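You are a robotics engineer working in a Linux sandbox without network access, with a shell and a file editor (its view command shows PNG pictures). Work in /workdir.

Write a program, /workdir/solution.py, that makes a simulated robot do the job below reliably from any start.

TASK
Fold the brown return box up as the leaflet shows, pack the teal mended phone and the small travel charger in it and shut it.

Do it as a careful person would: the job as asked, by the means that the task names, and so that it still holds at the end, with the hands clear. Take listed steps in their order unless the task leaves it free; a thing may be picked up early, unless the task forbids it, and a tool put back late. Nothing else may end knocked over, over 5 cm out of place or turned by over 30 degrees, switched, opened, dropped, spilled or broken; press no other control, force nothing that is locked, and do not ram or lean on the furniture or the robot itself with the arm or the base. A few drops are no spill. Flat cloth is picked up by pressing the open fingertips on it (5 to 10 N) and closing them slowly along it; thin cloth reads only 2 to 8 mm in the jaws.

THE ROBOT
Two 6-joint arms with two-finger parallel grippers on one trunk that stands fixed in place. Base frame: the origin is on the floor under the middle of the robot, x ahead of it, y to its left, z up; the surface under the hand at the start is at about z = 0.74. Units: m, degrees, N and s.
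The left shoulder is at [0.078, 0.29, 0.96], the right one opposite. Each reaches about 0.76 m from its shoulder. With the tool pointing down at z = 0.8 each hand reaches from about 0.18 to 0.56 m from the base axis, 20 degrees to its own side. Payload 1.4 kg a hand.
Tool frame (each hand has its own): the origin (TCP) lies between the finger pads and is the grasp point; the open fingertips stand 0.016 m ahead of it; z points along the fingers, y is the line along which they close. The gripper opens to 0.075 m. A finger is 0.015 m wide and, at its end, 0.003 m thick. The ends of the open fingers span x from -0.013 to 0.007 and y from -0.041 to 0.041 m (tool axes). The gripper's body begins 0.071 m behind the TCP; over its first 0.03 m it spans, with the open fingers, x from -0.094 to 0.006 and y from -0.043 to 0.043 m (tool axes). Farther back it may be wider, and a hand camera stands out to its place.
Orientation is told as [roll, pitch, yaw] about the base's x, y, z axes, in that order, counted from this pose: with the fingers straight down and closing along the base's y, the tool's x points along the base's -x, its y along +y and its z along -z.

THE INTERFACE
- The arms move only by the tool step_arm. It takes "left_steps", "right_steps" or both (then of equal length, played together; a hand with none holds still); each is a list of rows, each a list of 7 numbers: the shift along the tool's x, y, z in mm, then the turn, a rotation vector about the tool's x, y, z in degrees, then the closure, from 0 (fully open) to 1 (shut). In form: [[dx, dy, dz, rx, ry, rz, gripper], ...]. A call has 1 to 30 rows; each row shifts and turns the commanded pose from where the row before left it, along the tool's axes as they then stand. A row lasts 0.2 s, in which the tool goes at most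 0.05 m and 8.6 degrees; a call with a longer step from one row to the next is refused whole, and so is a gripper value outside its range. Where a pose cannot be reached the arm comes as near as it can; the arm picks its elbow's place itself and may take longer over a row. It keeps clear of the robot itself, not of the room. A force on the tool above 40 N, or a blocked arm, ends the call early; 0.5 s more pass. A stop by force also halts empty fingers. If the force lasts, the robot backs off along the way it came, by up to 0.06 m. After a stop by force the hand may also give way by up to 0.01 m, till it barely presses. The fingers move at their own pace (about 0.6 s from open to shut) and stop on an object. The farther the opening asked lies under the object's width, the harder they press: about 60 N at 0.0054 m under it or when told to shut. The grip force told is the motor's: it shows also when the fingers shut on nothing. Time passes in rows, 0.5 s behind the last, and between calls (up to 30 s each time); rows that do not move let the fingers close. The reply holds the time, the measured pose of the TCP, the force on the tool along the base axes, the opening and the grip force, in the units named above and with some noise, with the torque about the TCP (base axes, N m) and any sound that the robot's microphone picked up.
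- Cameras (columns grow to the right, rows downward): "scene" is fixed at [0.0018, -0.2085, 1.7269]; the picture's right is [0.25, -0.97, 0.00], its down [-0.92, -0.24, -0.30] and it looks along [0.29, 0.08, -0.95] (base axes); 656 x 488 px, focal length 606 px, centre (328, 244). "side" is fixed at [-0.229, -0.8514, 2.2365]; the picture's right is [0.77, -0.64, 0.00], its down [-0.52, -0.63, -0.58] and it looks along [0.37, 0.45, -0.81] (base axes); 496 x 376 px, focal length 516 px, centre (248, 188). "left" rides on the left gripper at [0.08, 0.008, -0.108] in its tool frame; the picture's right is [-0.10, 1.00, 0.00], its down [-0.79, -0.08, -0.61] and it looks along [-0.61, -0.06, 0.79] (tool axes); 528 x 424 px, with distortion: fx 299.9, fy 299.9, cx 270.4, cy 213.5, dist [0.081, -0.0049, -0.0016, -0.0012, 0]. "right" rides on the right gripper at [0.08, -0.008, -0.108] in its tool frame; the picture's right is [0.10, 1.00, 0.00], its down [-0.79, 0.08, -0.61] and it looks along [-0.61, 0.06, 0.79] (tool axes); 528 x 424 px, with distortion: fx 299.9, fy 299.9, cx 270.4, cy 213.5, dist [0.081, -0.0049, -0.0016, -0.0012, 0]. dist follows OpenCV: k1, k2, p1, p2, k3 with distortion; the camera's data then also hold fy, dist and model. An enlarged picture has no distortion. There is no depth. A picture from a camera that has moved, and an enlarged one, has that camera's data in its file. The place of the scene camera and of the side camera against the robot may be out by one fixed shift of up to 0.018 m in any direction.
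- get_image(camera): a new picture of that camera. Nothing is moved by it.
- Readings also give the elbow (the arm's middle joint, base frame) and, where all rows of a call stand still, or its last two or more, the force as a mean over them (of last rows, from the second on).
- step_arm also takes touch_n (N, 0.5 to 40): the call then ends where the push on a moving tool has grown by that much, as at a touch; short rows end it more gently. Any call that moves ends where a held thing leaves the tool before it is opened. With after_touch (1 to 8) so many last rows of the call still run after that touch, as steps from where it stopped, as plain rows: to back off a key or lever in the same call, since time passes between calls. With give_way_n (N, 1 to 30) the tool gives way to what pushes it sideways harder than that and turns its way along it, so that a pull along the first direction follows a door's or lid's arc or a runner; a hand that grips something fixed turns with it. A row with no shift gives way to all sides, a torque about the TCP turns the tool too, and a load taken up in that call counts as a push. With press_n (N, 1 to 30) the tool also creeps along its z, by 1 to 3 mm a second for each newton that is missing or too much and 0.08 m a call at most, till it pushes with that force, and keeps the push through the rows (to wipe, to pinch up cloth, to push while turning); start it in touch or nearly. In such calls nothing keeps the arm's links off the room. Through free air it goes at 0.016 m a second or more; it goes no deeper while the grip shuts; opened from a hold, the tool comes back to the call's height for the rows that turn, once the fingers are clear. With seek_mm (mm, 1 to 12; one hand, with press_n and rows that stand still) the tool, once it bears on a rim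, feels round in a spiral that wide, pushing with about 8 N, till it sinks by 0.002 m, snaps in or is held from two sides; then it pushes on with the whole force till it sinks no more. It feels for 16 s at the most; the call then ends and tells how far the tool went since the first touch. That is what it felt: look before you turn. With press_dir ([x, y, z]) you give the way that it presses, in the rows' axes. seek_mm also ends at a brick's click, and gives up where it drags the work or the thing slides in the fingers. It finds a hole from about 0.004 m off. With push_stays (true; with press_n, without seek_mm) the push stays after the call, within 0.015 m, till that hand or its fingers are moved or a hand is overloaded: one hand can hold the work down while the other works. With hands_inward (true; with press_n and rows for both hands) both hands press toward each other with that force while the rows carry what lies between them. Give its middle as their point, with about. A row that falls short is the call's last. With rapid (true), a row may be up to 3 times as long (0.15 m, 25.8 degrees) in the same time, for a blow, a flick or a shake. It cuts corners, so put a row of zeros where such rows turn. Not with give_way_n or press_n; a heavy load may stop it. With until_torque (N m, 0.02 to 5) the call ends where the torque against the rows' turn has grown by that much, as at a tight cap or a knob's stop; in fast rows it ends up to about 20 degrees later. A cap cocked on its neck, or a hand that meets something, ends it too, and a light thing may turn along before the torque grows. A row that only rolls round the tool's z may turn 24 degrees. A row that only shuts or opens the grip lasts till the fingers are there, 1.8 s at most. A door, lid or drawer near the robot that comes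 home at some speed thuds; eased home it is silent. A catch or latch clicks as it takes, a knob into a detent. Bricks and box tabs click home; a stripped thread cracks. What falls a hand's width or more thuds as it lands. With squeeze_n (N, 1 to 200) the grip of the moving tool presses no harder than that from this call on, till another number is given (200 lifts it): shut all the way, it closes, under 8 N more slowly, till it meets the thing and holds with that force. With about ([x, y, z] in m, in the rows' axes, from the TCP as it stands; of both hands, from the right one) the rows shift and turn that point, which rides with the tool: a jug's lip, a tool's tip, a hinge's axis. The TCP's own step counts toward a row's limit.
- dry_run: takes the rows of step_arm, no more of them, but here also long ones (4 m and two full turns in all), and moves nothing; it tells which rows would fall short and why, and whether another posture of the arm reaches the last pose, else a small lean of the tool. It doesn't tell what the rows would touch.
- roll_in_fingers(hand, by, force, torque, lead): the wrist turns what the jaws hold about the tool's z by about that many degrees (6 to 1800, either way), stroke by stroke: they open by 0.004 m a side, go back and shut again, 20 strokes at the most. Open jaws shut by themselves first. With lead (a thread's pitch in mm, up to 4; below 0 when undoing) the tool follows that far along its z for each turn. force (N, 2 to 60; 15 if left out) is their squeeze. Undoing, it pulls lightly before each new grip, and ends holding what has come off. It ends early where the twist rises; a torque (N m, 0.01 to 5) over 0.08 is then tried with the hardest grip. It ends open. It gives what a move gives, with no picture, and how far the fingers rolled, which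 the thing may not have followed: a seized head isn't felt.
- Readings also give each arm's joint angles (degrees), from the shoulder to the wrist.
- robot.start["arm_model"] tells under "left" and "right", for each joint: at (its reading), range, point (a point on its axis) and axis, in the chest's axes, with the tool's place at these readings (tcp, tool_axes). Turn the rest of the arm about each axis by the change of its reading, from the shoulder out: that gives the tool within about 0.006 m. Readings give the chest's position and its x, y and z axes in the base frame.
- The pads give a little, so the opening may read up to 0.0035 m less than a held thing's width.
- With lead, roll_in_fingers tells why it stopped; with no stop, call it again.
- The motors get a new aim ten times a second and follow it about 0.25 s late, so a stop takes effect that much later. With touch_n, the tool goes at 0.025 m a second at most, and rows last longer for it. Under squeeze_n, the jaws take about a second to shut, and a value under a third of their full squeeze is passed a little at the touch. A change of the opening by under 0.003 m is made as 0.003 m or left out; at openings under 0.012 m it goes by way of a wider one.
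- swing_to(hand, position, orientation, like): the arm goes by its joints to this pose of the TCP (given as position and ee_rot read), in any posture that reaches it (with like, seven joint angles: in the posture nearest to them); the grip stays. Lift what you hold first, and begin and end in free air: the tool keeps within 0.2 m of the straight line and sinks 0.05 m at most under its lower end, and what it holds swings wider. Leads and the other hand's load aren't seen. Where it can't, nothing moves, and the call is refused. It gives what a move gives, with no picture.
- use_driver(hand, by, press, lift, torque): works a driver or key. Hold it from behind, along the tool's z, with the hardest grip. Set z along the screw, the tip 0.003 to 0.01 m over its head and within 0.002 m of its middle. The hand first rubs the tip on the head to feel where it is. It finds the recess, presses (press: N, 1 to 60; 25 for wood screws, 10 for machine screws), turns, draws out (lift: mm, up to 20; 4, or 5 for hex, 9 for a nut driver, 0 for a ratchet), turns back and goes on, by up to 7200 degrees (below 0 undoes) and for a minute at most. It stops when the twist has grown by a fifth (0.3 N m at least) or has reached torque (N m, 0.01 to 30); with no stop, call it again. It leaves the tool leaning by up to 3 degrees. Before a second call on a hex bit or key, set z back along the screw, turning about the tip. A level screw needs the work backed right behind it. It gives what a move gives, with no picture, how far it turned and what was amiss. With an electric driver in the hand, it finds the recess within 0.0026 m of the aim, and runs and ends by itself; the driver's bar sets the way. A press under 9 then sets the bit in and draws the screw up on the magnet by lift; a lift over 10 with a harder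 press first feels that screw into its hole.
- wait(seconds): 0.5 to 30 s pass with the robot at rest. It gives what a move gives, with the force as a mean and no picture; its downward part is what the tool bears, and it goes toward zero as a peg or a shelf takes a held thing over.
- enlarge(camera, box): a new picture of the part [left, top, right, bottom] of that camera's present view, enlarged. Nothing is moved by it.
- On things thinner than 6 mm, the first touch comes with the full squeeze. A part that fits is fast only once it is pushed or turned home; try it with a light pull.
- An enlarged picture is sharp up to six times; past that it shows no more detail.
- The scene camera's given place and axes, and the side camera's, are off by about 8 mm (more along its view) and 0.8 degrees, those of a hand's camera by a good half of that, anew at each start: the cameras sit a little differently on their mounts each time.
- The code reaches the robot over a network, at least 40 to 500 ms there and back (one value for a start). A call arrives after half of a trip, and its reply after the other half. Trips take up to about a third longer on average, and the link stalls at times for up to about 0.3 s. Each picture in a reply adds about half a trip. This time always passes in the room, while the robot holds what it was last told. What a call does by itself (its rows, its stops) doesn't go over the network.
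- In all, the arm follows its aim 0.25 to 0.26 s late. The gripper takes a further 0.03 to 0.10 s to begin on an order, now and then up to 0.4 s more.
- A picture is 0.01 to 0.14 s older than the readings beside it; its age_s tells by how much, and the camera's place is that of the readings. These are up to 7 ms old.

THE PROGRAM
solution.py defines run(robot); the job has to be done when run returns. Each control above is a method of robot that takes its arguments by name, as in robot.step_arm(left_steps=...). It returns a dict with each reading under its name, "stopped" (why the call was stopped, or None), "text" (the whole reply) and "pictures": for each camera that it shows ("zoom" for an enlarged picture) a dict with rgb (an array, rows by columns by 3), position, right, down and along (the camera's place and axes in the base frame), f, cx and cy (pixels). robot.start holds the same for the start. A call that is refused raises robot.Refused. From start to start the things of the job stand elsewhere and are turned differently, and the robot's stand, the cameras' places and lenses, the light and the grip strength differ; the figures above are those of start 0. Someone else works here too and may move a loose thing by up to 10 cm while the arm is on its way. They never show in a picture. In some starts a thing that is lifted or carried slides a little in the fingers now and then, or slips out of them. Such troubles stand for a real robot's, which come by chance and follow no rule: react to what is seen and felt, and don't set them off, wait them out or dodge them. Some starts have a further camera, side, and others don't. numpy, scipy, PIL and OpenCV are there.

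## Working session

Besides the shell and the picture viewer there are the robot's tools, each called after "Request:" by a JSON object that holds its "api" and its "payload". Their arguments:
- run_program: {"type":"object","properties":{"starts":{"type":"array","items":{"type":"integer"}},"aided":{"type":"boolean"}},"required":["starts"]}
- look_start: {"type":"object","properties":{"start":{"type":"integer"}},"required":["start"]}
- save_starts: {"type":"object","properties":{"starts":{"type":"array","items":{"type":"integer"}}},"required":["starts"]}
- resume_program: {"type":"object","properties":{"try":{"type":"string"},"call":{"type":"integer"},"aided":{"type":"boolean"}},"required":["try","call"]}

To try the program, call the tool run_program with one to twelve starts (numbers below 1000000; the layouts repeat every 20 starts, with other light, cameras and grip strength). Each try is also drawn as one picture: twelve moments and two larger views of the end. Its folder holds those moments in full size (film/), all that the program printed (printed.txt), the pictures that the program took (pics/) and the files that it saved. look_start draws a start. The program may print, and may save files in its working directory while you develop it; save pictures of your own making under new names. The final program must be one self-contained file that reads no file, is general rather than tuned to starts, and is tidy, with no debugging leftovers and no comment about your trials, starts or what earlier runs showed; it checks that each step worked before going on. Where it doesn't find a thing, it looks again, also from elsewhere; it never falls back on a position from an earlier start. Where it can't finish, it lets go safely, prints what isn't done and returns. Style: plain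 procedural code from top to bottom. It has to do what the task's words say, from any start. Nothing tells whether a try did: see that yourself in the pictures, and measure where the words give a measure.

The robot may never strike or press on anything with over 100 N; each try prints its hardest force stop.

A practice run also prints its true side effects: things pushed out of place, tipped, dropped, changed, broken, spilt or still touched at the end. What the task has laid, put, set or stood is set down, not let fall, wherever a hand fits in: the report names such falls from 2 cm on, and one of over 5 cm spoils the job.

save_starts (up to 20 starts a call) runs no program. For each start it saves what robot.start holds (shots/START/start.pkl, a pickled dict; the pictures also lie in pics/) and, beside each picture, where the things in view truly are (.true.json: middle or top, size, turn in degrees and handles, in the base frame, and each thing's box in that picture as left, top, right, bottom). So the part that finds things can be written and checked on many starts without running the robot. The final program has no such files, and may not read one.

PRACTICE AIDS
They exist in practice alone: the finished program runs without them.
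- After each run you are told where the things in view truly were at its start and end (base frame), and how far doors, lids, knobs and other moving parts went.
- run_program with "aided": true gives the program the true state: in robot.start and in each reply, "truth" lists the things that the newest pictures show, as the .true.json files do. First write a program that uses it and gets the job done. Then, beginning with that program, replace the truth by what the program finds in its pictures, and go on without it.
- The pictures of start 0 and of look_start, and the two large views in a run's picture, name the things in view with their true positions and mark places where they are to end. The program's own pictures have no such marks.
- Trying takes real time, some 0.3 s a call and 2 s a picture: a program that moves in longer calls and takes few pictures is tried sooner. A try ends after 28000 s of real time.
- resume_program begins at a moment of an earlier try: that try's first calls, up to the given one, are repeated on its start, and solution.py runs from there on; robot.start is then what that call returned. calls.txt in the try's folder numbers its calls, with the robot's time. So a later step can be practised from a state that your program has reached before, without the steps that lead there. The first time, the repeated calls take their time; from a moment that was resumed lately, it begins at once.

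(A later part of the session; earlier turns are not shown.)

```bash
cd /workdir; ls; cat mk.sh; wc -l src/*.py; cat src/a_core.py
```

```text
__pycache__
mk.sh
pics
runs
shots
solution.py
src
start0
w
#!/bin/bash
cd /workdir/src; if [ $# = 0 ]; then set a_core.py b_see.py c_box.py d_move.py f_fold.py dev.py e_cal.py x.py; fi; cat "$@" > ../solution.py; python3 -m py_compile ../solution.py
  351 src/a_core.py
  352 src/b_see.py
   39 src/c_box.py
   89 src/d_move.py
  107 src/dev.py
   40 src/e_cal.py
  314 src/f_fold.py
   23 src/x.py
 1315 total
import re

import cv2
import numpy as np
from scipy.optimize import least_squares
from scipy.spatial.transform import Rotation

HANDS = ("left", "right")
DEG = np.pi / 180
UP = np.array([0.0, 0.0, 1.0])
BOARD_Z = 0.746          # the top of the work board; the calibration ties both arms to this plane
CARD = 0.0028            # thickness of the card

S = {}                   # all that the program has learnt so far


class GiveUp(Exception):
    pass


# ---------------------------------------------------------------- poses

def rx(a):
    c, s = np.cos(a), np.sin(a)
    return np.array([[1, 0, 0], [0, c, -s], [0, s, c]])


def ry(a):
    c, s = np.cos(a), np.sin(a)
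    return np.array([[c, 0, s], [0, 1, 0], [-s, 0, c]])


def rz(a):
    c, s = np.cos(a), np.sin(a)
    return np.array([[c, -s, 0], [s, c, 0], [0, 0, 1]])


def rot(v):
    return cv2.Rodrigues(np.asarray(v, float))[0]


def rotvec(R):
    return Rotation.from_matrix(R).as_rotvec()


def frame(R=np.eye(3), p=(0, 0, 0)):
    T = np.eye(4)
    T[:3, :3] = R
    T[:3, 3] = p
    return T


def inv(T):
    return frame(T[:3, :3].T, -T[:3, :3].T @ T[:3, 3])


def nudge(x):
    return frame(rot(x[3:]), x[:3])


def carry(T, X):
    return np.asarray(X) @ T[:3, :3].T + T[:3, 3]


def shifted(T, d):
    return frame(T[:3, :3], T[:3, 3] + d)


def unit(v):
    return np.asarray(v, float) / np.linalg.norm(v)


def norm(v):
    return float(np.linalg.norm(v))


def wrap(a):
    return (a + np.pi) % (2 * np.pi) - np.pi


def yaw_of(T):
    return np.arctan2(T[1, 0], T[0, 0])


def between(A, B, t):
    return frame(A[:3, :3] @ rot(t * rotvec(A[:3, :3].T @ B[:3, :3])), A[:3, 3] + t * (B[:3, 3] - A[:3, 3]))


def tool(fingers, camera_side):
    """Tool axes with the fingers along one direction and the hand camera toward another."""
    z = unit(fingers)
    x = unit(np.asarray(camera_side, float) - z * (z @ camera_side))
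    return np.stack([x, np.cross(z, x), z], 1)


def toward(heading):
    return np.array([np.cos(heading * DEG), np.sin(heading * DEG), 0.0])


def leaning(heading, tilt, camera_heading):
    """Tool axes of a hand whose top leans toward one heading and whose camera stands toward another (degrees)."""
    return rot(np.cross(UP, toward(heading)) * tilt * DEG) @ tool(-UP, toward(camera_heading))


# ---------------------------------------------------------------- the arms

ARM_FOOT = {"left": np.array([0.06, 0.3, 0.96]), "right": np.array([0.06, -0.3, 0.96])}
SHOULDER, UPPER_ARM, FOREARM, FOREARM_BEND, WRIST = 0.02, 0.264, 0.2522, 13.76 * DEG, 0.074
TCP = np.array([0.044, 0, 0.1663])                       # from the wrist's middle, tool axes
TIP = frame(p=(0, 0, 0.016))                             # the fingertips, from the TCP
POINT_DOWN = np.diag([-1.0, 1.0, -1.0])
LOWEST = np.array([-120, -30, 22, -86, -84, -115]) * DEG
HIGHEST = np.array([120, 110, 165, 86, 84, 115]) * DEG
STIFFNESS = np.array([80, 80, 80, 10, 10, 10.0])         # N m / rad
FRICTION = np.array([0.35, 1.2, 0.85, 0.7, 0.7, 0.6]) * DEG   # how far a joint trails its aim
BACKLASH = np.array([0.18, 0.07, 0.05, 0.0, 0.07, 0.1]) * DEG


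def links(hand, q):
    """Shoulder, elbow, the wrist's two joints and the TCP's pose at the joint angles q."""
    A = rz(q[0])
    shoulder = ARM_FOOT[hand] + A[:, 0] * SHOULDER
    elbow = shoulder + A @ ry(q[1])[:, 2] * UPPER_ARM
    pitch = elbow + A @ ry(q[1] + q[2] - FOREARM_BEND)[:, 2] * FOREARM
    B = A @ ry(q[1] + q[2] + q[3])
    wrist = pitch + B[:, 2] * WRIST
    R = B @ rx(q[4]) @ rz(q[5])
    return shoulder, elbow, pitch, wrist, frame(R, wrist + R @ TCP)


def forward(hand, q):
    return links(hand, q)[4]


def inverse(hand, T):
    W = T[:3, 3] - T[:3, :3] @ TCP - ARM_FOOT[hand]
    turn = np.arctan2(W[1], W[0])
    W, R = rz(-turn) @ W, rz(-turn) @ T[:3, :3]
    pitch = np.arctan2(R[0, 2], R[2, 2]) % (2 * np.pi)
    M = ry(-pitch) @ R
    x, z = W[0] - SHOULDER - WRIST * np.sin(pitch), W[2] - WRIST * np.cos(pitch)
    bend = np.arccos(np.clip((x * x + z * z - UPPER_ARM ** 2 - FOREARM ** 2) / (2 * UPPER_ARM * FOREARM), -1, 1))
    lift = np.arctan2(x, z) - np.arctan2(FOREARM * np.sin(bend), UPPER_ARM + FOREARM * np.cos(bend))
    bend += FOREARM_BEND
    return np.array([turn, lift, bend, pitch - lift - bend, np.arctan2(-M[1, 2], M[2, 2]), np.arctan2(-M[0, 1], M[0, 0])])


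def foot_error(hand, fix):
    foot = frame(p=ARM_FOOT[hand])
    return foot @ nudge(fix[6:12]) @ inv(foot)


def true_tip(hand, q, side=0.0, fix=None):
    """Where the fingertips truly are at these motor angles; side tells where each joint sits in its play."""
    fix = S[hand]["fix"] if fix is None else fix
    return foot_error(hand, fix) @ forward(hand, q + fix[:6] - BACKLASH * side) @ TIP


def joints_for(hand, T):
    fix = S[hand]["fix"]
    return inverse(hand, inv(foot_error(hand, fix)) @ T @ inv(TIP)) - fix[:6]


def slack(hand, T):
    """How far, in degrees, the nearest joint stays from its end at this pose."""
    q = joints_for(hand, T)
    return min((q - LOWEST).min(), (HIGHEST - q).min()) / DEG


def play_side(hand):
    return np.tanh((S[hand]["aim"] - S[hand]["q"]) / (0.2 * DEG))


def tip(hand):
    return true_tip(hand, S[hand]["q"], play_side(hand))


def give(hand, q, force, point=None):
    """How far the soft joints give when the hand pushes with this force at this point (the fingertips if None)."""
    T = true_tip(hand, q)
    own = np.zeros(3) if point is None else carry(inv(T), point)
    return np.array([carry(true_tip(hand, q + e * 1e-5), own) - carry(T, own) for e in np.eye(6)]) @ force / 1e-5 / STIFFNESS


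def read_pose(reply, hand):
    R = Rotation.from_euler("xyz", reply[hand + "_ee_rot"], degrees=True).as_matrix() @ POINT_DOWN
    return frame(R, reply[hand + "_position"])


def note(reply):
    S["reply"] = reply
    for hand in HANDS:
        S[hand]["q"] = inverse(hand, read_pose(reply, hand))
        S[hand]["width"] = reply[hand + "_width"]
        if any(key.startswith(hand + " hand out of reach") for key in reply):
            S[hand]["astray"] = True


def swing(hand, T):
    """A free move to an absolute pose, after which the arm's aim is known exactly."""
    q = joints_for(hand, T)
    pose = forward(hand, q)
    angles = Rotation.from_matrix(pose[:3, :3] @ POINT_DOWN).as_euler("xyz", degrees=True)
    note(S["robot"].swing_to(hand=hand, position=pose[:3, 3].tolist(), orientation=angles.tolist()))
    S[hand].update(aim=q, goal=T, astray=False, load=np.zeros(6))


def rows_between(hand, a, b, parts, grip):
    poses = [forward(hand, q) for q in np.linspace(a, b, parts + 1)]
    steps = [inv(A) @ B for A, B in zip(poses, poses[1:])]
    return [[*(D[:3, 3] * 1000).tolist(), *(rotvec(D[:3, :3]) / DEG).tolist(), float(grip)] for D in steps]


def send(aims, grips=None, **options):
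    """Play lists of joint aims, one row each, or more where a row would be too long."""
    count = max(len(a) for a in aims.values())
    done = 0
    while done < count:
        rows, owner = {hand: [] for hand in aims}, []
        for i in range(done, count):
            ends = {hand: a[min(i, len(a) - 1)] for hand, a in aims.items()}
            steps = [inv(forward(hand, S[hand]["aim"])) @ forward(hand, q) for hand, q in ends.items()]
            parts = int(max(max(norm(D[:3, 3]) / 0.045, norm(rotvec(D[:3, :3])) / (7.8 * DEG)) for D in steps)) + 1
            if owner and len(owner) + parts > 30:
                break
            for hand, q in ends.items():
                if grips and hand in grips:
                    S[hand]["grip"] = grips[hand][min(i, len(grips[hand]) - 1)]
                rows[hand] += rows_between(hand, S[hand]["aim"], q, parts, S[hand]["grip"])
                S[hand]["aim"] = q
            owner += [i] * parts
        reply = S["robot"].step_arm(**{hand + "_steps": r for hand, r in rows.items()}, **options)
        note(reply)
        done = owner[-1] + 1
        if reply["stopped"]:
            print("STOP", reply["stopped"])
            for hand in aims:
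                S[hand]["aim"] = S[hand]["q"]
            if "left the tool" not in reply["stopped"]:
                raise GiveUp(reply["stopped"])
            done = owner[min(int(re.search(r"row (\d+)", reply["stopped"])[1]), len(owner)) - 1]
        if any(S[hand]["astray"] for hand in aims):
            raise GiveUp(str({k: v for k, v in reply.items() if "out of reach" in k}))


def aims_along(hand, poses, pushes=None):
    """Joint aims that lead the soft, rubbing joints through these poses; pushes lists (force, point) pairs for each."""
    arm = S[hand]
    side = np.clip((arm["aim"] - arm["q"] - arm["load"]) / FRICTION, -1, 1)
    last, aims = arm["q"], []
    for i, T in enumerate(poses):
        q = joints_for(hand, T)
        arm["load"] = sum((give(hand, q, *p) for p in (pushes[i] if pushes else ())), np.zeros(6))
        side = np.clip(side + (q - last) / (0.12 * DEG), -1, 1)
        aims.append(np.clip(q + (FRICTION + BACKLASH) * side + arm["load"], LOWEST - DEG, HIGHEST + DEG))
        last = q
    arm["goal"] = poses[-1]
    return aims


def line(A, B, pace=0.02):
    turn = norm(rotvec(A[:3, :3].T @ B[:3, :3]))
    n = int(max(norm(B[:3, 3] - A[:3, 3]) / pace, turn / (7 * DEG))) + 1
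    return [between(A, B, (i + 1) / n) for i in range(n)]


def route(hand, stations, pace=0.02):
    poses, last = [], tip(hand)
    for T in stations:
        poses += line(last, T, pace)
        last = T
    return poses


def follow(hand, poses, pushes=None, grip=None, rest=0, **options):
    aims = aims_along(hand, poses, pushes)
    send({hand: aims + aims[-1:] * rest}, None if grip is None else {hand: np.atleast_1d(grip)}, **options)


def track(hand, poses, pushes, piece=3, most=7.0, grips=None, behind=1.0):
    """Follow a path against a load: after every few rows, what the joints lag behind is added to their aims.
    Where the fingertips are farther behind than is allowed, the path waits for them."""
    arm = S[hand]
    aims, extra = aims_along(hand, poses, pushes), np.zeros(6)
    limit = np.abs([give(hand, arm["q"], most * e) for e in np.eye(3)]).max(0)
    for i in range(0, len(poses), piece):
        part = aims[i:i + piece]
        T = poses[i + len(part) - 1]
        for gain in (0.7, 1, 1, 1, 1):
            send({hand: [a + extra for a in part]}, None if grips is None else {hand: grips[i:i + piece][-len(part):]})
            extra = np.clip(extra + gain * (joints_for(hand, T) + BACKLASH * play_side(hand) - arm["q"]), -limit, limit)
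            if S.get("trace"): trace(hand, T)
            if norm(tip(hand)[:3, 3] - T[:3, 3]) < behind:
                break
            part = part[-1:]
    arm["load"] = arm["load"] + extra


def ease_off(hand, poses):
    """Follow these poses while the push that the hand has built up fades away."""
    load = S[hand]["load"]
    aims = aims_along(hand, poses)
    send({hand: [a + load * share for a, share in zip(aims, np.linspace(1, 0, len(aims) + 1)[1:])]})


def settle(hand, T=None, within=0.0012, tries=3):
    """Correct the aim until the fingertips rest at T."""
    arm = S[hand]
    T = arm["goal"] = arm["goal"] if T is None else T
    for _ in range(tries):
        if norm(tip(hand)[:3, 3] - T[:3, 3]) < within:
            return True
        if norm(tip(hand)[:3, 3] - T[:3, 3]) > 0.014:
            raise GiveUp(f"something is in the way of the {hand} hand")
        error = joints_for(hand, T) + BACKLASH * play_side(hand) - arm["q"]
        lead = (arm["aim"] - arm["q"] - arm["load"]) * np.sign(error)
        lead = np.sign(error) * np.maximum(lead, 0.75 * FRICTION)
        off = np.abs(error) > np.array([0.06, 0.07, 0.08, 0.15, 0.15, 0.5]) * DEG
        rest = 0.5 * (arm["aim"] - arm["q"] - arm["load"])
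        send({hand: [arm["q"] + arm["load"] + np.where(off, lead + error, rest)]})
    return norm(tip(hand)[:3, 3] - T[:3, 3]) < within


def go(hand, *stations, pace=0.03, grip=None, within=None):
    follow(hand, route(hand, stations, pace), grip=grip, rest=3 if within else 0)
    if within:
        settle(hand, within=within)


def push(hand, force, rows=3):
    """Push with the fingertips from where they are."""
    arm = S[hand]
    load = give(hand, arm["q"], force)
    aim = arm["q"] + load + FRICTION * np.clip(load / (0.5 * DEG), -1, 1)
    arm["load"] = load
    send({hand: list(np.linspace(arm["aim"], aim, rows + 1)[1:])})


def set_grip(hand, closure, rows=3, **options):
    send({hand: [S[hand]["aim"]] * rows}, {hand: [closure]}, **options)


def begin(robot):
    S.clear()
    S["robot"] = robot
    for hand in HANDS:
        S[hand] = dict(fix=FIX_GUESS.copy(), grip=0.0, astray=False, load=np.zeros(6), views=[], apexes=[])
    note(robot.start)
    for hand in HANDS:
        S[hand]["aim"] = S[hand]["q"]
        S[hand]["mount"] = inv(read_pose(robot.start, hand) @ TIP) @ camera_frame(robot.start["pictures"][hand])
```

```bash
cd /workdir; cat src/c_box.py src/d_move.py src/dev.py src/x.py
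```

```text
# ---------------------------------------------------------------- the folding box

# Each panel's parent, the middle of its crease (mm) and the way in which it lies from there.
CREASES = {"front": ("base", (0, -61.6), (0, -1)), "top": ("front", (0, -100.7), (0, -1)), "inner": ("top", (0, -107.7), (0, -1)),
           "back": ("base", (0, 61.6), (0, 1)), "lid": ("back", (0, 100.5), (0, 1)), "flap": ("lid", (0, 213.6), (0, 1))}
SIDES = {"left": -1, "right": 1}
for side, s in SIDES.items():
    CREASES[side + " side"] = ("base", (s * 81.5, 0), (s, 0))
    CREASES[side + " front ear"] = (side + " side", (s * 101.9, -58.1), (0, -1))
    CREASES[side + " back ear"] = (side + " side", (s * 101.9, 58.1), (0, 1))
    CREASES[side + " wing"] = ("lid", (s * 77, 160), (s, 0))


def flat_crease(name):
    _, middle, way = CREASES[name]
    return frame(rz(np.arctan2(way[1], way[0])), (middle[0] / 1000, middle[1] / 1000, 0))


def placed(name, box=None, angles=None):
    """The move that takes a panel from the flat blank's axes to where it is in the room."""
    box, angles = S["box"] if box is None else box, S["angles"] if angles is None else angles
    if name == "base":
        return box
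    return crease(name, box, angles) @ frame(ry(-angles[name] * DEG)) @ inv(flat_crease(name))


def crease(name, box=None, angles=None):
    """A crease's frame: x where its panel would lie unfolded, y along it, z toward the inside of the box."""
    return placed(CREASES[name][0], box, angles) @ flat_crease(name)


def spot(u, v, z=0.0):
    return carry(S["box"], np.array([u, v, z]) / 1000)


def heading(v):
    return np.arctan2(v[1], v[0]) / DEG


# ---------------------------------------------------------------- ways of touching

def finger_corners(depth):
    """Corners of the shut fingers, from their end back to this depth (m)."""
    return np.vstack([corners((-6 - 0.9 * d, 6), (-2.3 - 0.18 * d, 2.3 + 0.18 * d), (-d,)) for d in (0, depth * 1000)])


def touching(R, point, way, depth=0.0):
    """The pose in which the shut fingers, coming along this way, just reach the plane through the point."""
    return frame(R, point - way * ((finger_corners(depth) @ R.T @ way).max() - 0.0007))


def drawn_back(T, distance):
    return T @ frame(p=(0, 0, -distance))


def least_slack(hand, poses):
    return min(slack(hand, T) for T in poses)


def best_of(hand, plans, enough=6):
    """The first of these lists of poses that keeps the joints well off their ends, else the one that comes nearest."""
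    plans = list(plans)
    slacks = [min(least_slack(hand, poses), enough) for poses in plans]
    if max(slacks) < -1:
        raise GiveUp(f"the {hand} hand cannot reach its work")
    return plans[int(np.argmax(slacks))]


def travel(hand, *stations, grip=None):
    """Go through free air; the wrist turns joint by joint, so that it stays within its range."""
    poses, last = [], tip(hand)
    for T in stations:
        a, b = joints_for(hand, last), joints_for(hand, T)
        n = int(max(np.abs(b - a).max() / (7 * DEG), norm(T[:3, 3] - last[:3, 3]) / 0.035)) + 1
        for t in np.arange(1, n + 1) / n:
            P = true_tip(hand, a + t * (b - a))
            poses.append(shifted(P, UP * max(0, last[2, 3] + t * (T[2, 3] - last[2, 3]) - P[2, 3])))
        last = T
    follow(hand, poses, grip=grip)


def above(T, height):
    return shifted(T, UP * max(0, BOARD_Z + height - T[2, 3]))


def come_to(hand, T, grip, height=0.09, within=0.0015):
    """Rise, cross over and come down on T."""
    go(hand, above(tip(hand), height))
    travel(hand, above(T, height), grip=grip)
    go(hand, T, pace=0.02, within=within)


def withdraw(hand, grip=None):
    go(hand, above(tip(hand), 0.12))
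    travel(hand, park(hand), grip=grip)


def pin(hand, point, leans, force=18):
    """Hold the card down at this point with the shut fingers."""
    poses = best_of(hand, ([shifted(touching(R, point, -UP), UP * z) for z in (0.008, 0, 0.07)] for R in leans))
    come_to(hand, poses[0], 1.0, 0.07, 0.002)
    forces = np.r_[0, 0, 0, np.linspace(2, force, 6)]
    way = [between(poses[0], poses[1], min(1, (i + 1) / 3)) for i in range(len(forces))]
    follow(hand, way, [[(-UP * f, None)] for f in forces], rest=2)


def unpin(hand):
    T = tip(hand)
    ease_off(hand, [shifted(T, UP * z) for z in (0.001, 0.001, 0.002, 0.003)])
    go(hand, shifted(T, UP * 0.02), pace=0.01)


def arc(H, R, angles, radii, along=0.0, depth=0.0):
    """Poses of the shut fingers against a panel's outer face as it turns about the crease H, and the face's normals."""
    poses, normals = [], []
    for angle, radius in zip(angles, np.broadcast_to(radii, len(angles))):
        P = H @ frame(ry(-angle * DEG))
        poses.append(touching(R, carry(P, (radius, along, -CARD / 2)), P[:3, 2], depth))
        normals.append(P[:3, 2])
    return poses, normals


def leans_of(hand, way, tilts):
    """Tool axes that lean toward this heading with the fingers closing that way, or turned a little from it."""
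    return [leaning(way + off, tilt, way + off + (90 if hand == "left" else -90))
            for tilt in tilts for off in (0, -15, 15, -28)]


# ---------------------------------------------------------------- development only
import pickle, time, os
np.set_printoptions(suppress=True, precision=1, linewidth=200)


class Counted:
    def __init__(self, robot, n=0):
        self.robot, self.n, self.start, self.Refused, self.last = robot, n, robot.start, robot.Refused, robot.start

    def __getattr__(self, name):
        def call(**kw):
            self.n += 1
            self.last = getattr(self.robot, name)(**kw)
            return self.last
        return call


def ckpt(name):
    pickle.dump(({k: v for k, v in S.items() if k != "robot"}, S["robot"].n), open(f"ck_{name}.pkl", "wb"))
    print(f"== ckpt {name} call {S['robot'].n} t={S['reply']['time_s']}")


def restore(robot, path):
    state, n = pickle.load(open(path, "rb"))
    S.clear(); S.update(state); S["robot"] = Counted(robot, n)


def truth():
    return {t["name"].replace("brown return box", "").strip() or "box": t for t in S["robot"].last.get("truth", [])}


def tell(label="", *hands):
    t = truth()
    s = label
    for k, v in t.items():
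        if "now" in v and "peak" not in label and "angles" in S: S["angles"][short(k)] = v["now"]
    for h in hands:
        s += f" {h[0]}tip {carry(inv(S['box']), tip(h)[:3, 3]) * 1000} w {S[h]['width'] * 1000:.1f} F {np.array(S['reply'][h + '_wrist_force'])}"
    if "box" in t: s += f" box {t['box']['centre']} {t['box']['yaw']} tilt {t['box']['tilt']}"
    s += " | " + ", ".join(f"{short(k).replace('left ', 'L').replace('right ', 'R')} {v['now']:.0f}" for k, v in t.items() if "now" in v and abs(v["now"]) > 0.9)
    snd = {k: v for k, v in S["reply"].items() if "sound" in k or "hear" in k}
    print(s, snd or "")


def keep(name, picture):
    pickle.dump((picture, truth(), {k: S[k] for k in ("box", "angles", "gauge") if k in S}), open(f"p_{name}.pkl", "wb"))
    cv2.imwrite(f"p_{name}.png", picture["rgb"][..., ::-1])


def snap(name, r=0.15, c=None):
    c = S["box"][:3, 3] if c is None else c
    keep(name, look_closely(c + corners((-r * 700, r * 700), (-r * 700, r * 700), (0, 40))))


def short(k):
    return {"front wall": "front", "wall top": "top", "inner wall": "inner", "back wall": "back", "lid flap": "flap"}.get(k, k.replace("lid wing", "wing"))


def cheat(name=None):
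    """Follow the box by the truth (aided runs only)."""
    p = look_closely(spot(0, 30) + corners((-190, 190), (-190, 190), (0, 40)))
    t = truth()
    if "box" in t:
        T = lying(*t["box"]["centre"][:2], t["box"]["yaw"] * DEG)
        if "gauge" not in S: S["gauge"] = S["box"] @ inv(T)
        S["box"] = S["gauge"] @ T
    for k, v in t.items():
        if "now" in v: S["angles"][short(k)] = v["now"]
    if name:
        keep(name, p); tell(name)


def peek(label, *hands):
    p = look(hands[0])
    t = truth()
    keep(f"{S['robot'].n}_" + label.replace(" ", "_"), p)
    tell(label, *hands)


def closure(width):
    return float(np.clip(1 - width / 0.075, 0, 1))


observe = cheat


def inbox_(p):
    return carry(inv(S["box"]), p) * 1000


def trace(hand, T):
    snd = S["reply"].get("text", "")
    snd = [l for l in snd.splitlines() if "sound" in l or "click" in l or "thud" in l or "hear" in l]
    if snd: print(snd)
    p = look(S["trace"] if S["trace"] in HANDS else hand)
    keep(f"{S['robot'].n}_tr", p)
    t = truth()
    print(f"w{S[hand]['width'] * 1000:.0f}", inbox_(tip(hand)[:3, 3]), inbox_(tip(hand)[:3, 3]) - inbox_(T[:3, 3]), "F", inbox_(np.array(S["reply"][hand + "_wrist_force"]) / 1000 + S["box"][:3, 3]),
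          ", ".join(f"{short(k).replace('left ', 'L').replace('right ', 'R')} {v['now']:.0f}" for k, v in t.items() if "now" in v and abs(v["now"]) > 2.9 and any(w in k for w in S.get("watch", [""]))))


def model_force(hand):
    q = S[hand]["q"]; T = true_tip(hand, q)
    J = np.array([np.r_[(true_tip(hand, q + e * 1e-5) - T)[:3, 3], rotvec(true_tip(hand, q + e * 1e-5)[:3, :3] @ T[:3, :3].T)] for e in np.eye(6)]) / 1e-5
    return inbox_(np.linalg.solve(J, STIFFNESS * (S[hand]["aim"] - q))[:3] / 1000 + S["box"][:3, 3])


def run(robot):
    restore(robot, "/workdir/runs/029_start6/ck_ears.pkl")
    S["watch"] = ["front", "top", "inner", "side"]
    hold_upright(far_side(), (35, 30))
    S["trace"] = "right"
    raise_front()
    T = S["right"]["goal"]
    let_go()
    trace("right", T)
    push_side("left side")
    trace("right", T); tell()
    ckpt("pushed")
    close_front()
    tell()
    ease_off("right", [tip("right")] * 2)
    set_grip("right", closure(0.03), squeeze_n=200)
    go("right", drawn_back(tip("right"), 0.05), pace=0.01)
    for hand in HANDS: withdraw(hand)
    cheat("front")
    snap("front2", .12)
    ckpt("front")
```

```bash
cd /workdir; cat src/f_fold.py
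```

```text
# ---------------------------------------------------------------- the steps of the leaflet

def slide_path(start, end, about):
    """Box poses from one to the other, turning about a point of the box."""
    turn = wrap(yaw_of(end) - yaw_of(start))
    a, b = carry(start, about), carry(end, about)
    n = int(max(abs(turn) / (4 * DEG), norm(b - a) / 0.008)) + 1
    return [frame(rz(yaw_of(start) + t * turn), a + t * (b - a)) @ frame(p=-np.asarray(about)) for t in np.linspace(0, 1, n + 1)]


def side_at_edge():
    return "left" if S["box"][1, 0] < 0 else "right"


def first_station():
    """Where the flat blank lies along the board's left edge with one side jutting over it."""
    lid_away = (S["edge"][:3, 0] @ S["box"][:3, 1]) > 0
    return station(-90, 0.37, 0.094) if lid_away else station(90, 0.4, 0.094)


def drag_by_slot(goal):
    """Put one fingertip into a slot and draw the flat blank along by it."""
    width, play = 0.05, 8.5 * DEG
    inward = -np.sign(goal[:3, 0] @ S["edge"][:3, 1])
    before = goal @ frame(p=(-inward * 0.03, 0, 0))
    way = slide_path(S["box"], before, (0, 0.04, 0))
    share = np.r_[np.linspace(0, 1, len(way)), np.ones(6)]
    way += [between(before, goal, t) for t in np.linspace(0, 1, 7)[1:]]

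    def plan(slot, camera, roll):
        R = tool((0, np.sin(roll), -np.cos(roll)), (camera, 0, 0))
        hold = frame(R, np.sign(roll) * np.array([0, np.cos(roll), np.sin(roll)]) * (width / 2 + 0.0012))
        seek = [(-0.049, 0.006)] + [(-0.049, z) for z in (0.003, 0.0005, -0.001)] + [(v, -0.002) for v in np.arange(-0.0505, -0.061, -0.0015)]
        seek += [(-0.058, -0.0035), (-0.0556, -0.004)]
        return [S["box"] @ frame(p=(slot, v, z)) @ hold for v, z in seek] + [
            B @ frame(rz(-inward * play * t), (slot + inward * 0.0123 * t, -0.0556, -0.004)) @ hold for B, t in zip(way, share)]

    poses = best_of("left", (plan(inward * s * 0.045, camera, roll * DEG) for roll in (8, -8, 15, -15, 22, -22) for s in (1, -1) for camera in (1, -1)))
    come_to("left", poses[0], closure(width), within=0.001)
    follow("left", poses[1:], rest=2)
    go("left", above(tip("left"), 0.03), pace=0.008)
    withdraw("left")


def fold_up(hand, name, R, along=0.0):
    """From under its edge, turn a side up and well past upright, since it springs back."""
    angles = np.r_[np.arange(10, 147, 4), 146]
    H = crease(name)
    poses, normals = arc(H, R, angles, 0.0305, along)
    pushes = [[(n * 5 - H[:3, 0] * np.interp(a, (20, 50), (1.5, 0)), None)] for a, n in zip(angles, normals)]
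    track(hand, poses, pushes)
    peek(name + " peak", hand)
    ease_off(hand, poses[-5:15:-1])
    go(hand, drawn_back(tip(hand), 0.05), pace=0.008)
    peek("done", hand)


def raise_first_side():
    name = side_at_edge() + " side"
    H = crease(name)
    out = heading(H[:3, 0])
    pin("right", carry(H, (-0.07, 0, CARD / 2)), leans_of("right", out + 180, (40, 48, 55)))
    R = leaning(out, 50, out + 90)
    table = [touching(R, carry(H, (r, 0, -CARD / 2 - 0.006)), -UP) for r in (0.054, 0.048, 0.042, 0.037, 0.033, 0.031)]
    come_to("left", shifted(table[0], UP * 0.004), 1.0)
    follow("left", [shifted(table[0], UP * 0.001)] + table, [[(-UP * 0.5 - H[:3, 0] * f, None)] for f in (0, 0, 0.5, 1, 1, 2, 2)], rest=1)
    peek("under", "left")
    fold_up("left", name, R)
    unpin("right")
    for hand in HANDS:
        withdraw(hand)


def side_holds(name, along):
    """Ways for the left hand to hold a standing side by its faces, in the box's axes."""
    point = carry(placed(name, np.eye(4)), (np.sign(CREASES[name][2][0]) * 0.1035, along, 0))
    for lean in (max(S["angles"][name], 72), 84):
        for camera in (1, -1):
            yield frame(tool(-(flat_crease(name) @ frame(ry(-lean * DEG)))[:3, 0], (0, camera, 0)), point)


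def slide_box(goal, holds, width=0.03):
    """Take the box by a standing wall and slide it toward the goal, as far as one hold allows."""
    way = slide_path(S["box"], goal, (0, 0, 0))
    best = (0, None)
    for hold in holds:
        slacks = np.minimum.accumulate([slack("left", T) for T in [drawn_back(way[0] @ hold, 0.04)] + [B @ hold for B in way]])
        count = (slacks[1:] > 3).sum()
        if count > best[0]:
            best = (count, hold)
    if best[0] < 2:
        raise GiveUp("the left hand cannot take hold of the box")
    poses = [B @ best[1] for B in way[:best[0]]]
    come_to("left", drawn_back(poses[0], 0.035), closure(width))
    go("left", poses[0], pace=0.012, within=0.0015)
    set_grip("left", 1.0, rows=5, squeeze_n=25)
    follow("left", poses[1:], rest=2)
    set_grip("left", closure(width - 0.005), rows=3, squeeze_n=200)
    go("left", drawn_back(tip("left"), 0.04), pace=0.012)
    withdraw("left")


def bring_box(goal, within=0.008, turn=4):
    for _ in range(5):
        off = inv(goal) @ S["box"]
        if norm(off[:2, 3]) < within and abs(yaw_of(off)) < turn * DEG:
            return
        slide_box(goal, [hold for side in SIDES if S["angles"][side + " side"] > 45 for hold in side_holds(side + " side", 0.0)])
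        observe("slid")


def station(yaw, x, inside):
    """A pose of the box by the board's left edge: its turn from the edge, its x, and how far in its middle lies."""
    return shifted(S["edge"] @ frame(rz(yaw * DEG), (x - 0.4, -inside, 0)), UP * CARD / 2)


def tip_up(point, R):
    """Press what juts over the board's edge down to the table, so that the blank's other end rises."""
    T = touching(R, point, -UP)
    come_to("left", shifted(T, UP * 0.005), 1.0)
    follow("left", [shifted(T, -UP * z) for z in (-0.002, 0, 0.002, 0.004, 0.006, 0.007)], [[(-UP * f, None)] for f in (0, 0, 1, 2, 3, 4)], rest=2)


def slip_under(name, R, radius):
    """With the panel's edge held up, bring the right hand's fingertips under it and set them on the board."""
    H = crease(name)
    way = [touching(R, carry(H, (r, 0, -CARD / 2 + z)), -UP) for r, z in ((radius + 0.03, 0.004), (radius, 0.003), (radius, -0.001))]
    come_to("right", way[0], 1.0)
    go("right", way[1], pace=0.006)
    follow("right", [way[2]] * 2, [[(-UP * f, None)] for f in (2, 4)], rest=1)


def raise_second_side():
    first = side_at_edge() + " side"
    name = "left side" if first == "right side" else "right side"
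    H = crease(name)
    out = heading(H[:3, 0])
    tip_up(carry(crease(first), (-0.009, 0, CARD / 2)), leaning(out + 180, 5, out - 90))
    peek("tipped", "left")
    R = leaning(out, 50, out - 90)
    slip_under(name, R, 0.031)
    peek("under", "right")
    unpin("left")
    pin("left", carry(H, (-0.075, 0, CARD / 2)), leans_of("left", out + 180, (25, 35)))
    peek("pinned", "left", "right")
    fold_up("right", name, R)
    unpin("left")
    for hand in HANDS:
        withdraw(hand)


def fold_ear(side, end):
    """Sweep an ear round into the box, well past its place."""
    name = f"{side} {end} ear"
    angles = np.r_[np.arange(-16, 159, 6), 158, 158, 158]
    out, back = crease(side + " side")[:3, 0], S["box"][:3, 1]

    def plan(lean, turn):
        R = rot(np.cross(UP, out) * lean * DEG) @ leaning(heading(back), 20, heading(back) + turn)
        poses, normals = [], []
        for angle in angles:
            H = crease(name, angles={**S["angles"], side + " side": np.interp(angle, (0, 40), (S["angles"][side + " side"], 82))})
            sense = np.sign(H[2, 1])
            pose, normal = arc(H, R, [angle], 0.032, sense * 0.001, 0.015)
            poses, normals = poses + pose, normals + normal
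        S["normals"] = normals
        return poses

    poses = best_of("left", (plan(lean, turn) for lean in (10, 0, -8) for turn in (0, 20)))
    come_to("left", poses[0], 1.0, 0.075)
    pushes = [[(n * np.interp(a, (-5, 15), (0, 1.5)), None)] for a, n in zip(angles, S["normals"])]
    track("left", poses, pushes, most=3)
    peek(name + " peak", "left")
    ease_off("left", poses[-4:14:-1])
    go("left", above(tip("left"), 0.06), pace=0.01)


def fold_ears():
    out = heading(-S["box"][:3, 1])
    for end, v in (("back", -30), ("front", -125)):
        pin("right", spot(0, v, 1.4), leans_of("right", out, (48, 55)), 20)
        for side in SIDES:
            fold_ear(side, end)
            peek("done", "left")
        unpin("right")
    for hand in HANDS:
        withdraw(hand)


def far_side():
    return "right side" if S["box"][0, 0] > 0 else "left side"


def side_hold(name, angle, lean=35, along=0.027):
    """The left hand's pose when it holds a side at this angle, leaning toward the lid."""
    P = crease(name) @ frame(ry(-angle * DEG))
    back = S["box"][:3, 1]
    fingers = -P[:3, 0] * np.cos(lean * DEG) - back * np.sin(lean * DEG)
    return frame(tool(fingers, back), P[:3, 3] + P[:3, 0] * 0.019 + back * along)


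def hold_upright(name, leans):
    """Take a side between the left hand's fingers and hold it upright."""
    angles = np.linspace(max(S["angles"][name], 74), 91, 5)
    poses = best_of("left", ([drawn_back(side_hold(name, angles[0], lean), 0.04)] + [side_hold(name, a, lean) for a in angles] for lean in leans))
    come_to("left", poses[0], closure(0.03))
    go("left", poses[1], pace=0.012, within=0.0015)
    set_grip("left", 1.0, rows=5, squeeze_n=40)
    follow("left", poses[2:], rest=2)
    settle("left")
    S["held"] = poses[-1]


def let_go():
    """Take the load off the left hand, open it and draw it back."""
    ease_off("left", [tip("left")] * 3)
    set_grip("left", closure(0.026))
    go("left", drawn_back(tip("left"), 0.045), pace=0.012)


def on_inner_wall(front, top, inner, radius):
    """A point (v, z in mm) of the inner wall at these crease angles, and the normal of the wall's inner face."""
    angles = np.cumsum([front, top, inner]) * DEG
    point = np.array([-61.6, 0]) + np.array([39.1, 7, radius]) @ np.c_[-np.cos(angles), np.sin(angles)]
    return point, np.array([np.sin(angles[2]), np.cos(angles[2])])


def at_front(point, lean, offset=0.0):
    """The right hand's pose, leaning outward, with the spot between its fingertips offset (mm) from this point."""
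    out = heading(-S["box"][:3, 1])
    R = rot(np.cross(UP, toward(out)) * lean * DEG) @ leaning(out - 90, S["aside"], out - 90)
    across = S["box"][:3, :3] @ (0, np.cos(lean * DEG), np.sin(lean * DEG))
    return frame(R, spot(-30 * np.sign(S["box"][0, 0]), *point) + across * offset / 1000)


def in_section(vector):
    return S["box"][:3, :3] @ (0, *vector)


def lift_by_side(pitch):
    """With the left hand on a side, tilt the box so that its front (pitch below 0) or its lid comes off the board."""
    pivot = frame(S["box"][:3, :3], spot(0, -150 * np.sign(pitch)))
    go("left", pivot @ frame(rx(pitch * DEG)) @ inv(pivot) @ S["held"], pace=0.005, within=0.002)


def bear_down(force=12):
    way = line(tip("left"), S["held"], 0.005)
    follow("left", way + way[-1:] * 4, [[(-UP * f, None)] for f in np.r_[np.zeros(len(way)), np.arange(1, 5) * force / 4]], rest=1)


def astride(keys, counts):
    """The right hand's way with its inner fingertip on the inner wall and the other outside the front wall. Each key holds
    the three crease angles, the tip's radius (mm), the hand's lean and opening (mm), and its push inward and upward."""
    rows = np.vstack([keys[:1]] + [np.linspace(a, b, n + 1)[1:] for a, b, n in zip(keys, keys[1:], counts)])
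    poses = []
    for *state, radius, lean, width, _, _ in rows:
        point, normal = on_inner_wall(*state, radius)
        poses.append(at_front(point - normal * 2.2, lean, -width / 2 - 1))
    return poses, [[(in_section(row[6:]), None)] for row in rows], [closure(row[5] / 1000) for row in rows]


def raise_front():
    """Push the front wall up against the held side's edge, and bend its top in over the ears."""
    S["aside"] = 15
    while S["aside"] < 30 and slack("right", at_front((-53, 20), 0)) < 18:
        S["aside"] += 7.5
    lift_by_side(-5)
    low = 2 + 5 * np.sin(S["aside"] * DEG)
    come_to("right", at_front((-170, low + 2), 52), 1.0)
    go("right", at_front((-130, low), 52), pace=0.006)
    peek("under", "right")
    bear_down()
    poses, pushes, grips = astride([(8, 0, 0, 22, 52, 0, 1, 2), (48, 0, 0, 19, 50, 0, 2.5, 2), (80, 3, 3, 18, 42, 44, 3, 0.5),
                                    (91, 10, 8, 17, 36, 44, 5, -1), (91, 58, 10, 18, 14, 44, 3, -8)], (9, 8, 3, 9))
    track("right", poses, pushes, grips=grips, most=4)
    ckpt("level")


def close_front():
    poses, pushes, grips = astride([(91, 58, 10, 18, 14, 44, 3, -8), (91, 88, 14, 21, 10, 44, 1, -11)], (6,))
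    track("right", poses[1:], pushes[1:], grips=grips[1:], most=4)
    ease_off("left", [tip("left")] * 2)
    go("left", shifted(tip("left"), -unit(S["box"][:3, 0] * np.sign(S["box"][0, 0])) * 0.012), pace=0.01)
    go("left", drawn_back(tip("left"), 0.06))
    trace("right", poses[-1])
    ckpt("capped")
    poses, pushes, grips = astride([(91, 88, 14, 21, 10, 44, 1, -11), (90, 92, 45, 23, 3, 44, -1, -10)], (9,))
    track("right", poses[1:], pushes[1:], grips=grips[1:], most=4, behind=0.005)
    ckpt("sloped")
    poses, pushes, grips = astride([(90, 92, 45, 23, 3, 44, -1, -10), (90, 92, 48, 23, 2, 24, 0, -8)], (4,))
    follow("right", poses, pushes, grip=grips, rest=2)
    trace("right", poses[-1])
    T = at_front((-58.1, 16), 0)
    for g in (0.018, 0.014, 0.0):
        follow("right", [T] * 3, [[(-UP * 6, None)]] * 3, grip=closure(g), rest=2, squeeze_n=200)
        trace("right", T)
    ckpt("squeezed")


def push_side(name, along=0.044):
    """Push a side upright from outside with the left hand's shut fingers."""
    H = crease(name)
    back = heading(S["box"][:3, 1])
    sense = np.sign(H[:3, 1] @ S["box"][:3, 1])
    angles = np.r_[np.arange(50, 93, 6), 92, 92]
    poses = best_of("left", (arc(H, leaning(back, lean, camera), angles, 0.029, sense * along, 0.012)[0]
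                             for lean in (44, 36) for camera in (back, back + 20, back + 45)))
    aside = S["box"][:3, 1] * 0.03
    go("left", above(shifted(tip("left"), aside), 0.075))
    travel("left", above(shifted(poses[0], aside), 0.075), grip=1.0)
    go("left", above(poses[0], 0.05), poses[0], pace=0.02, within=0.003)
    follow("left", poses, [[(-H[:3, 0] * np.interp(a, (65, 80, 92), (0, 4, 3)), None)] for a in angles], rest=2)
```

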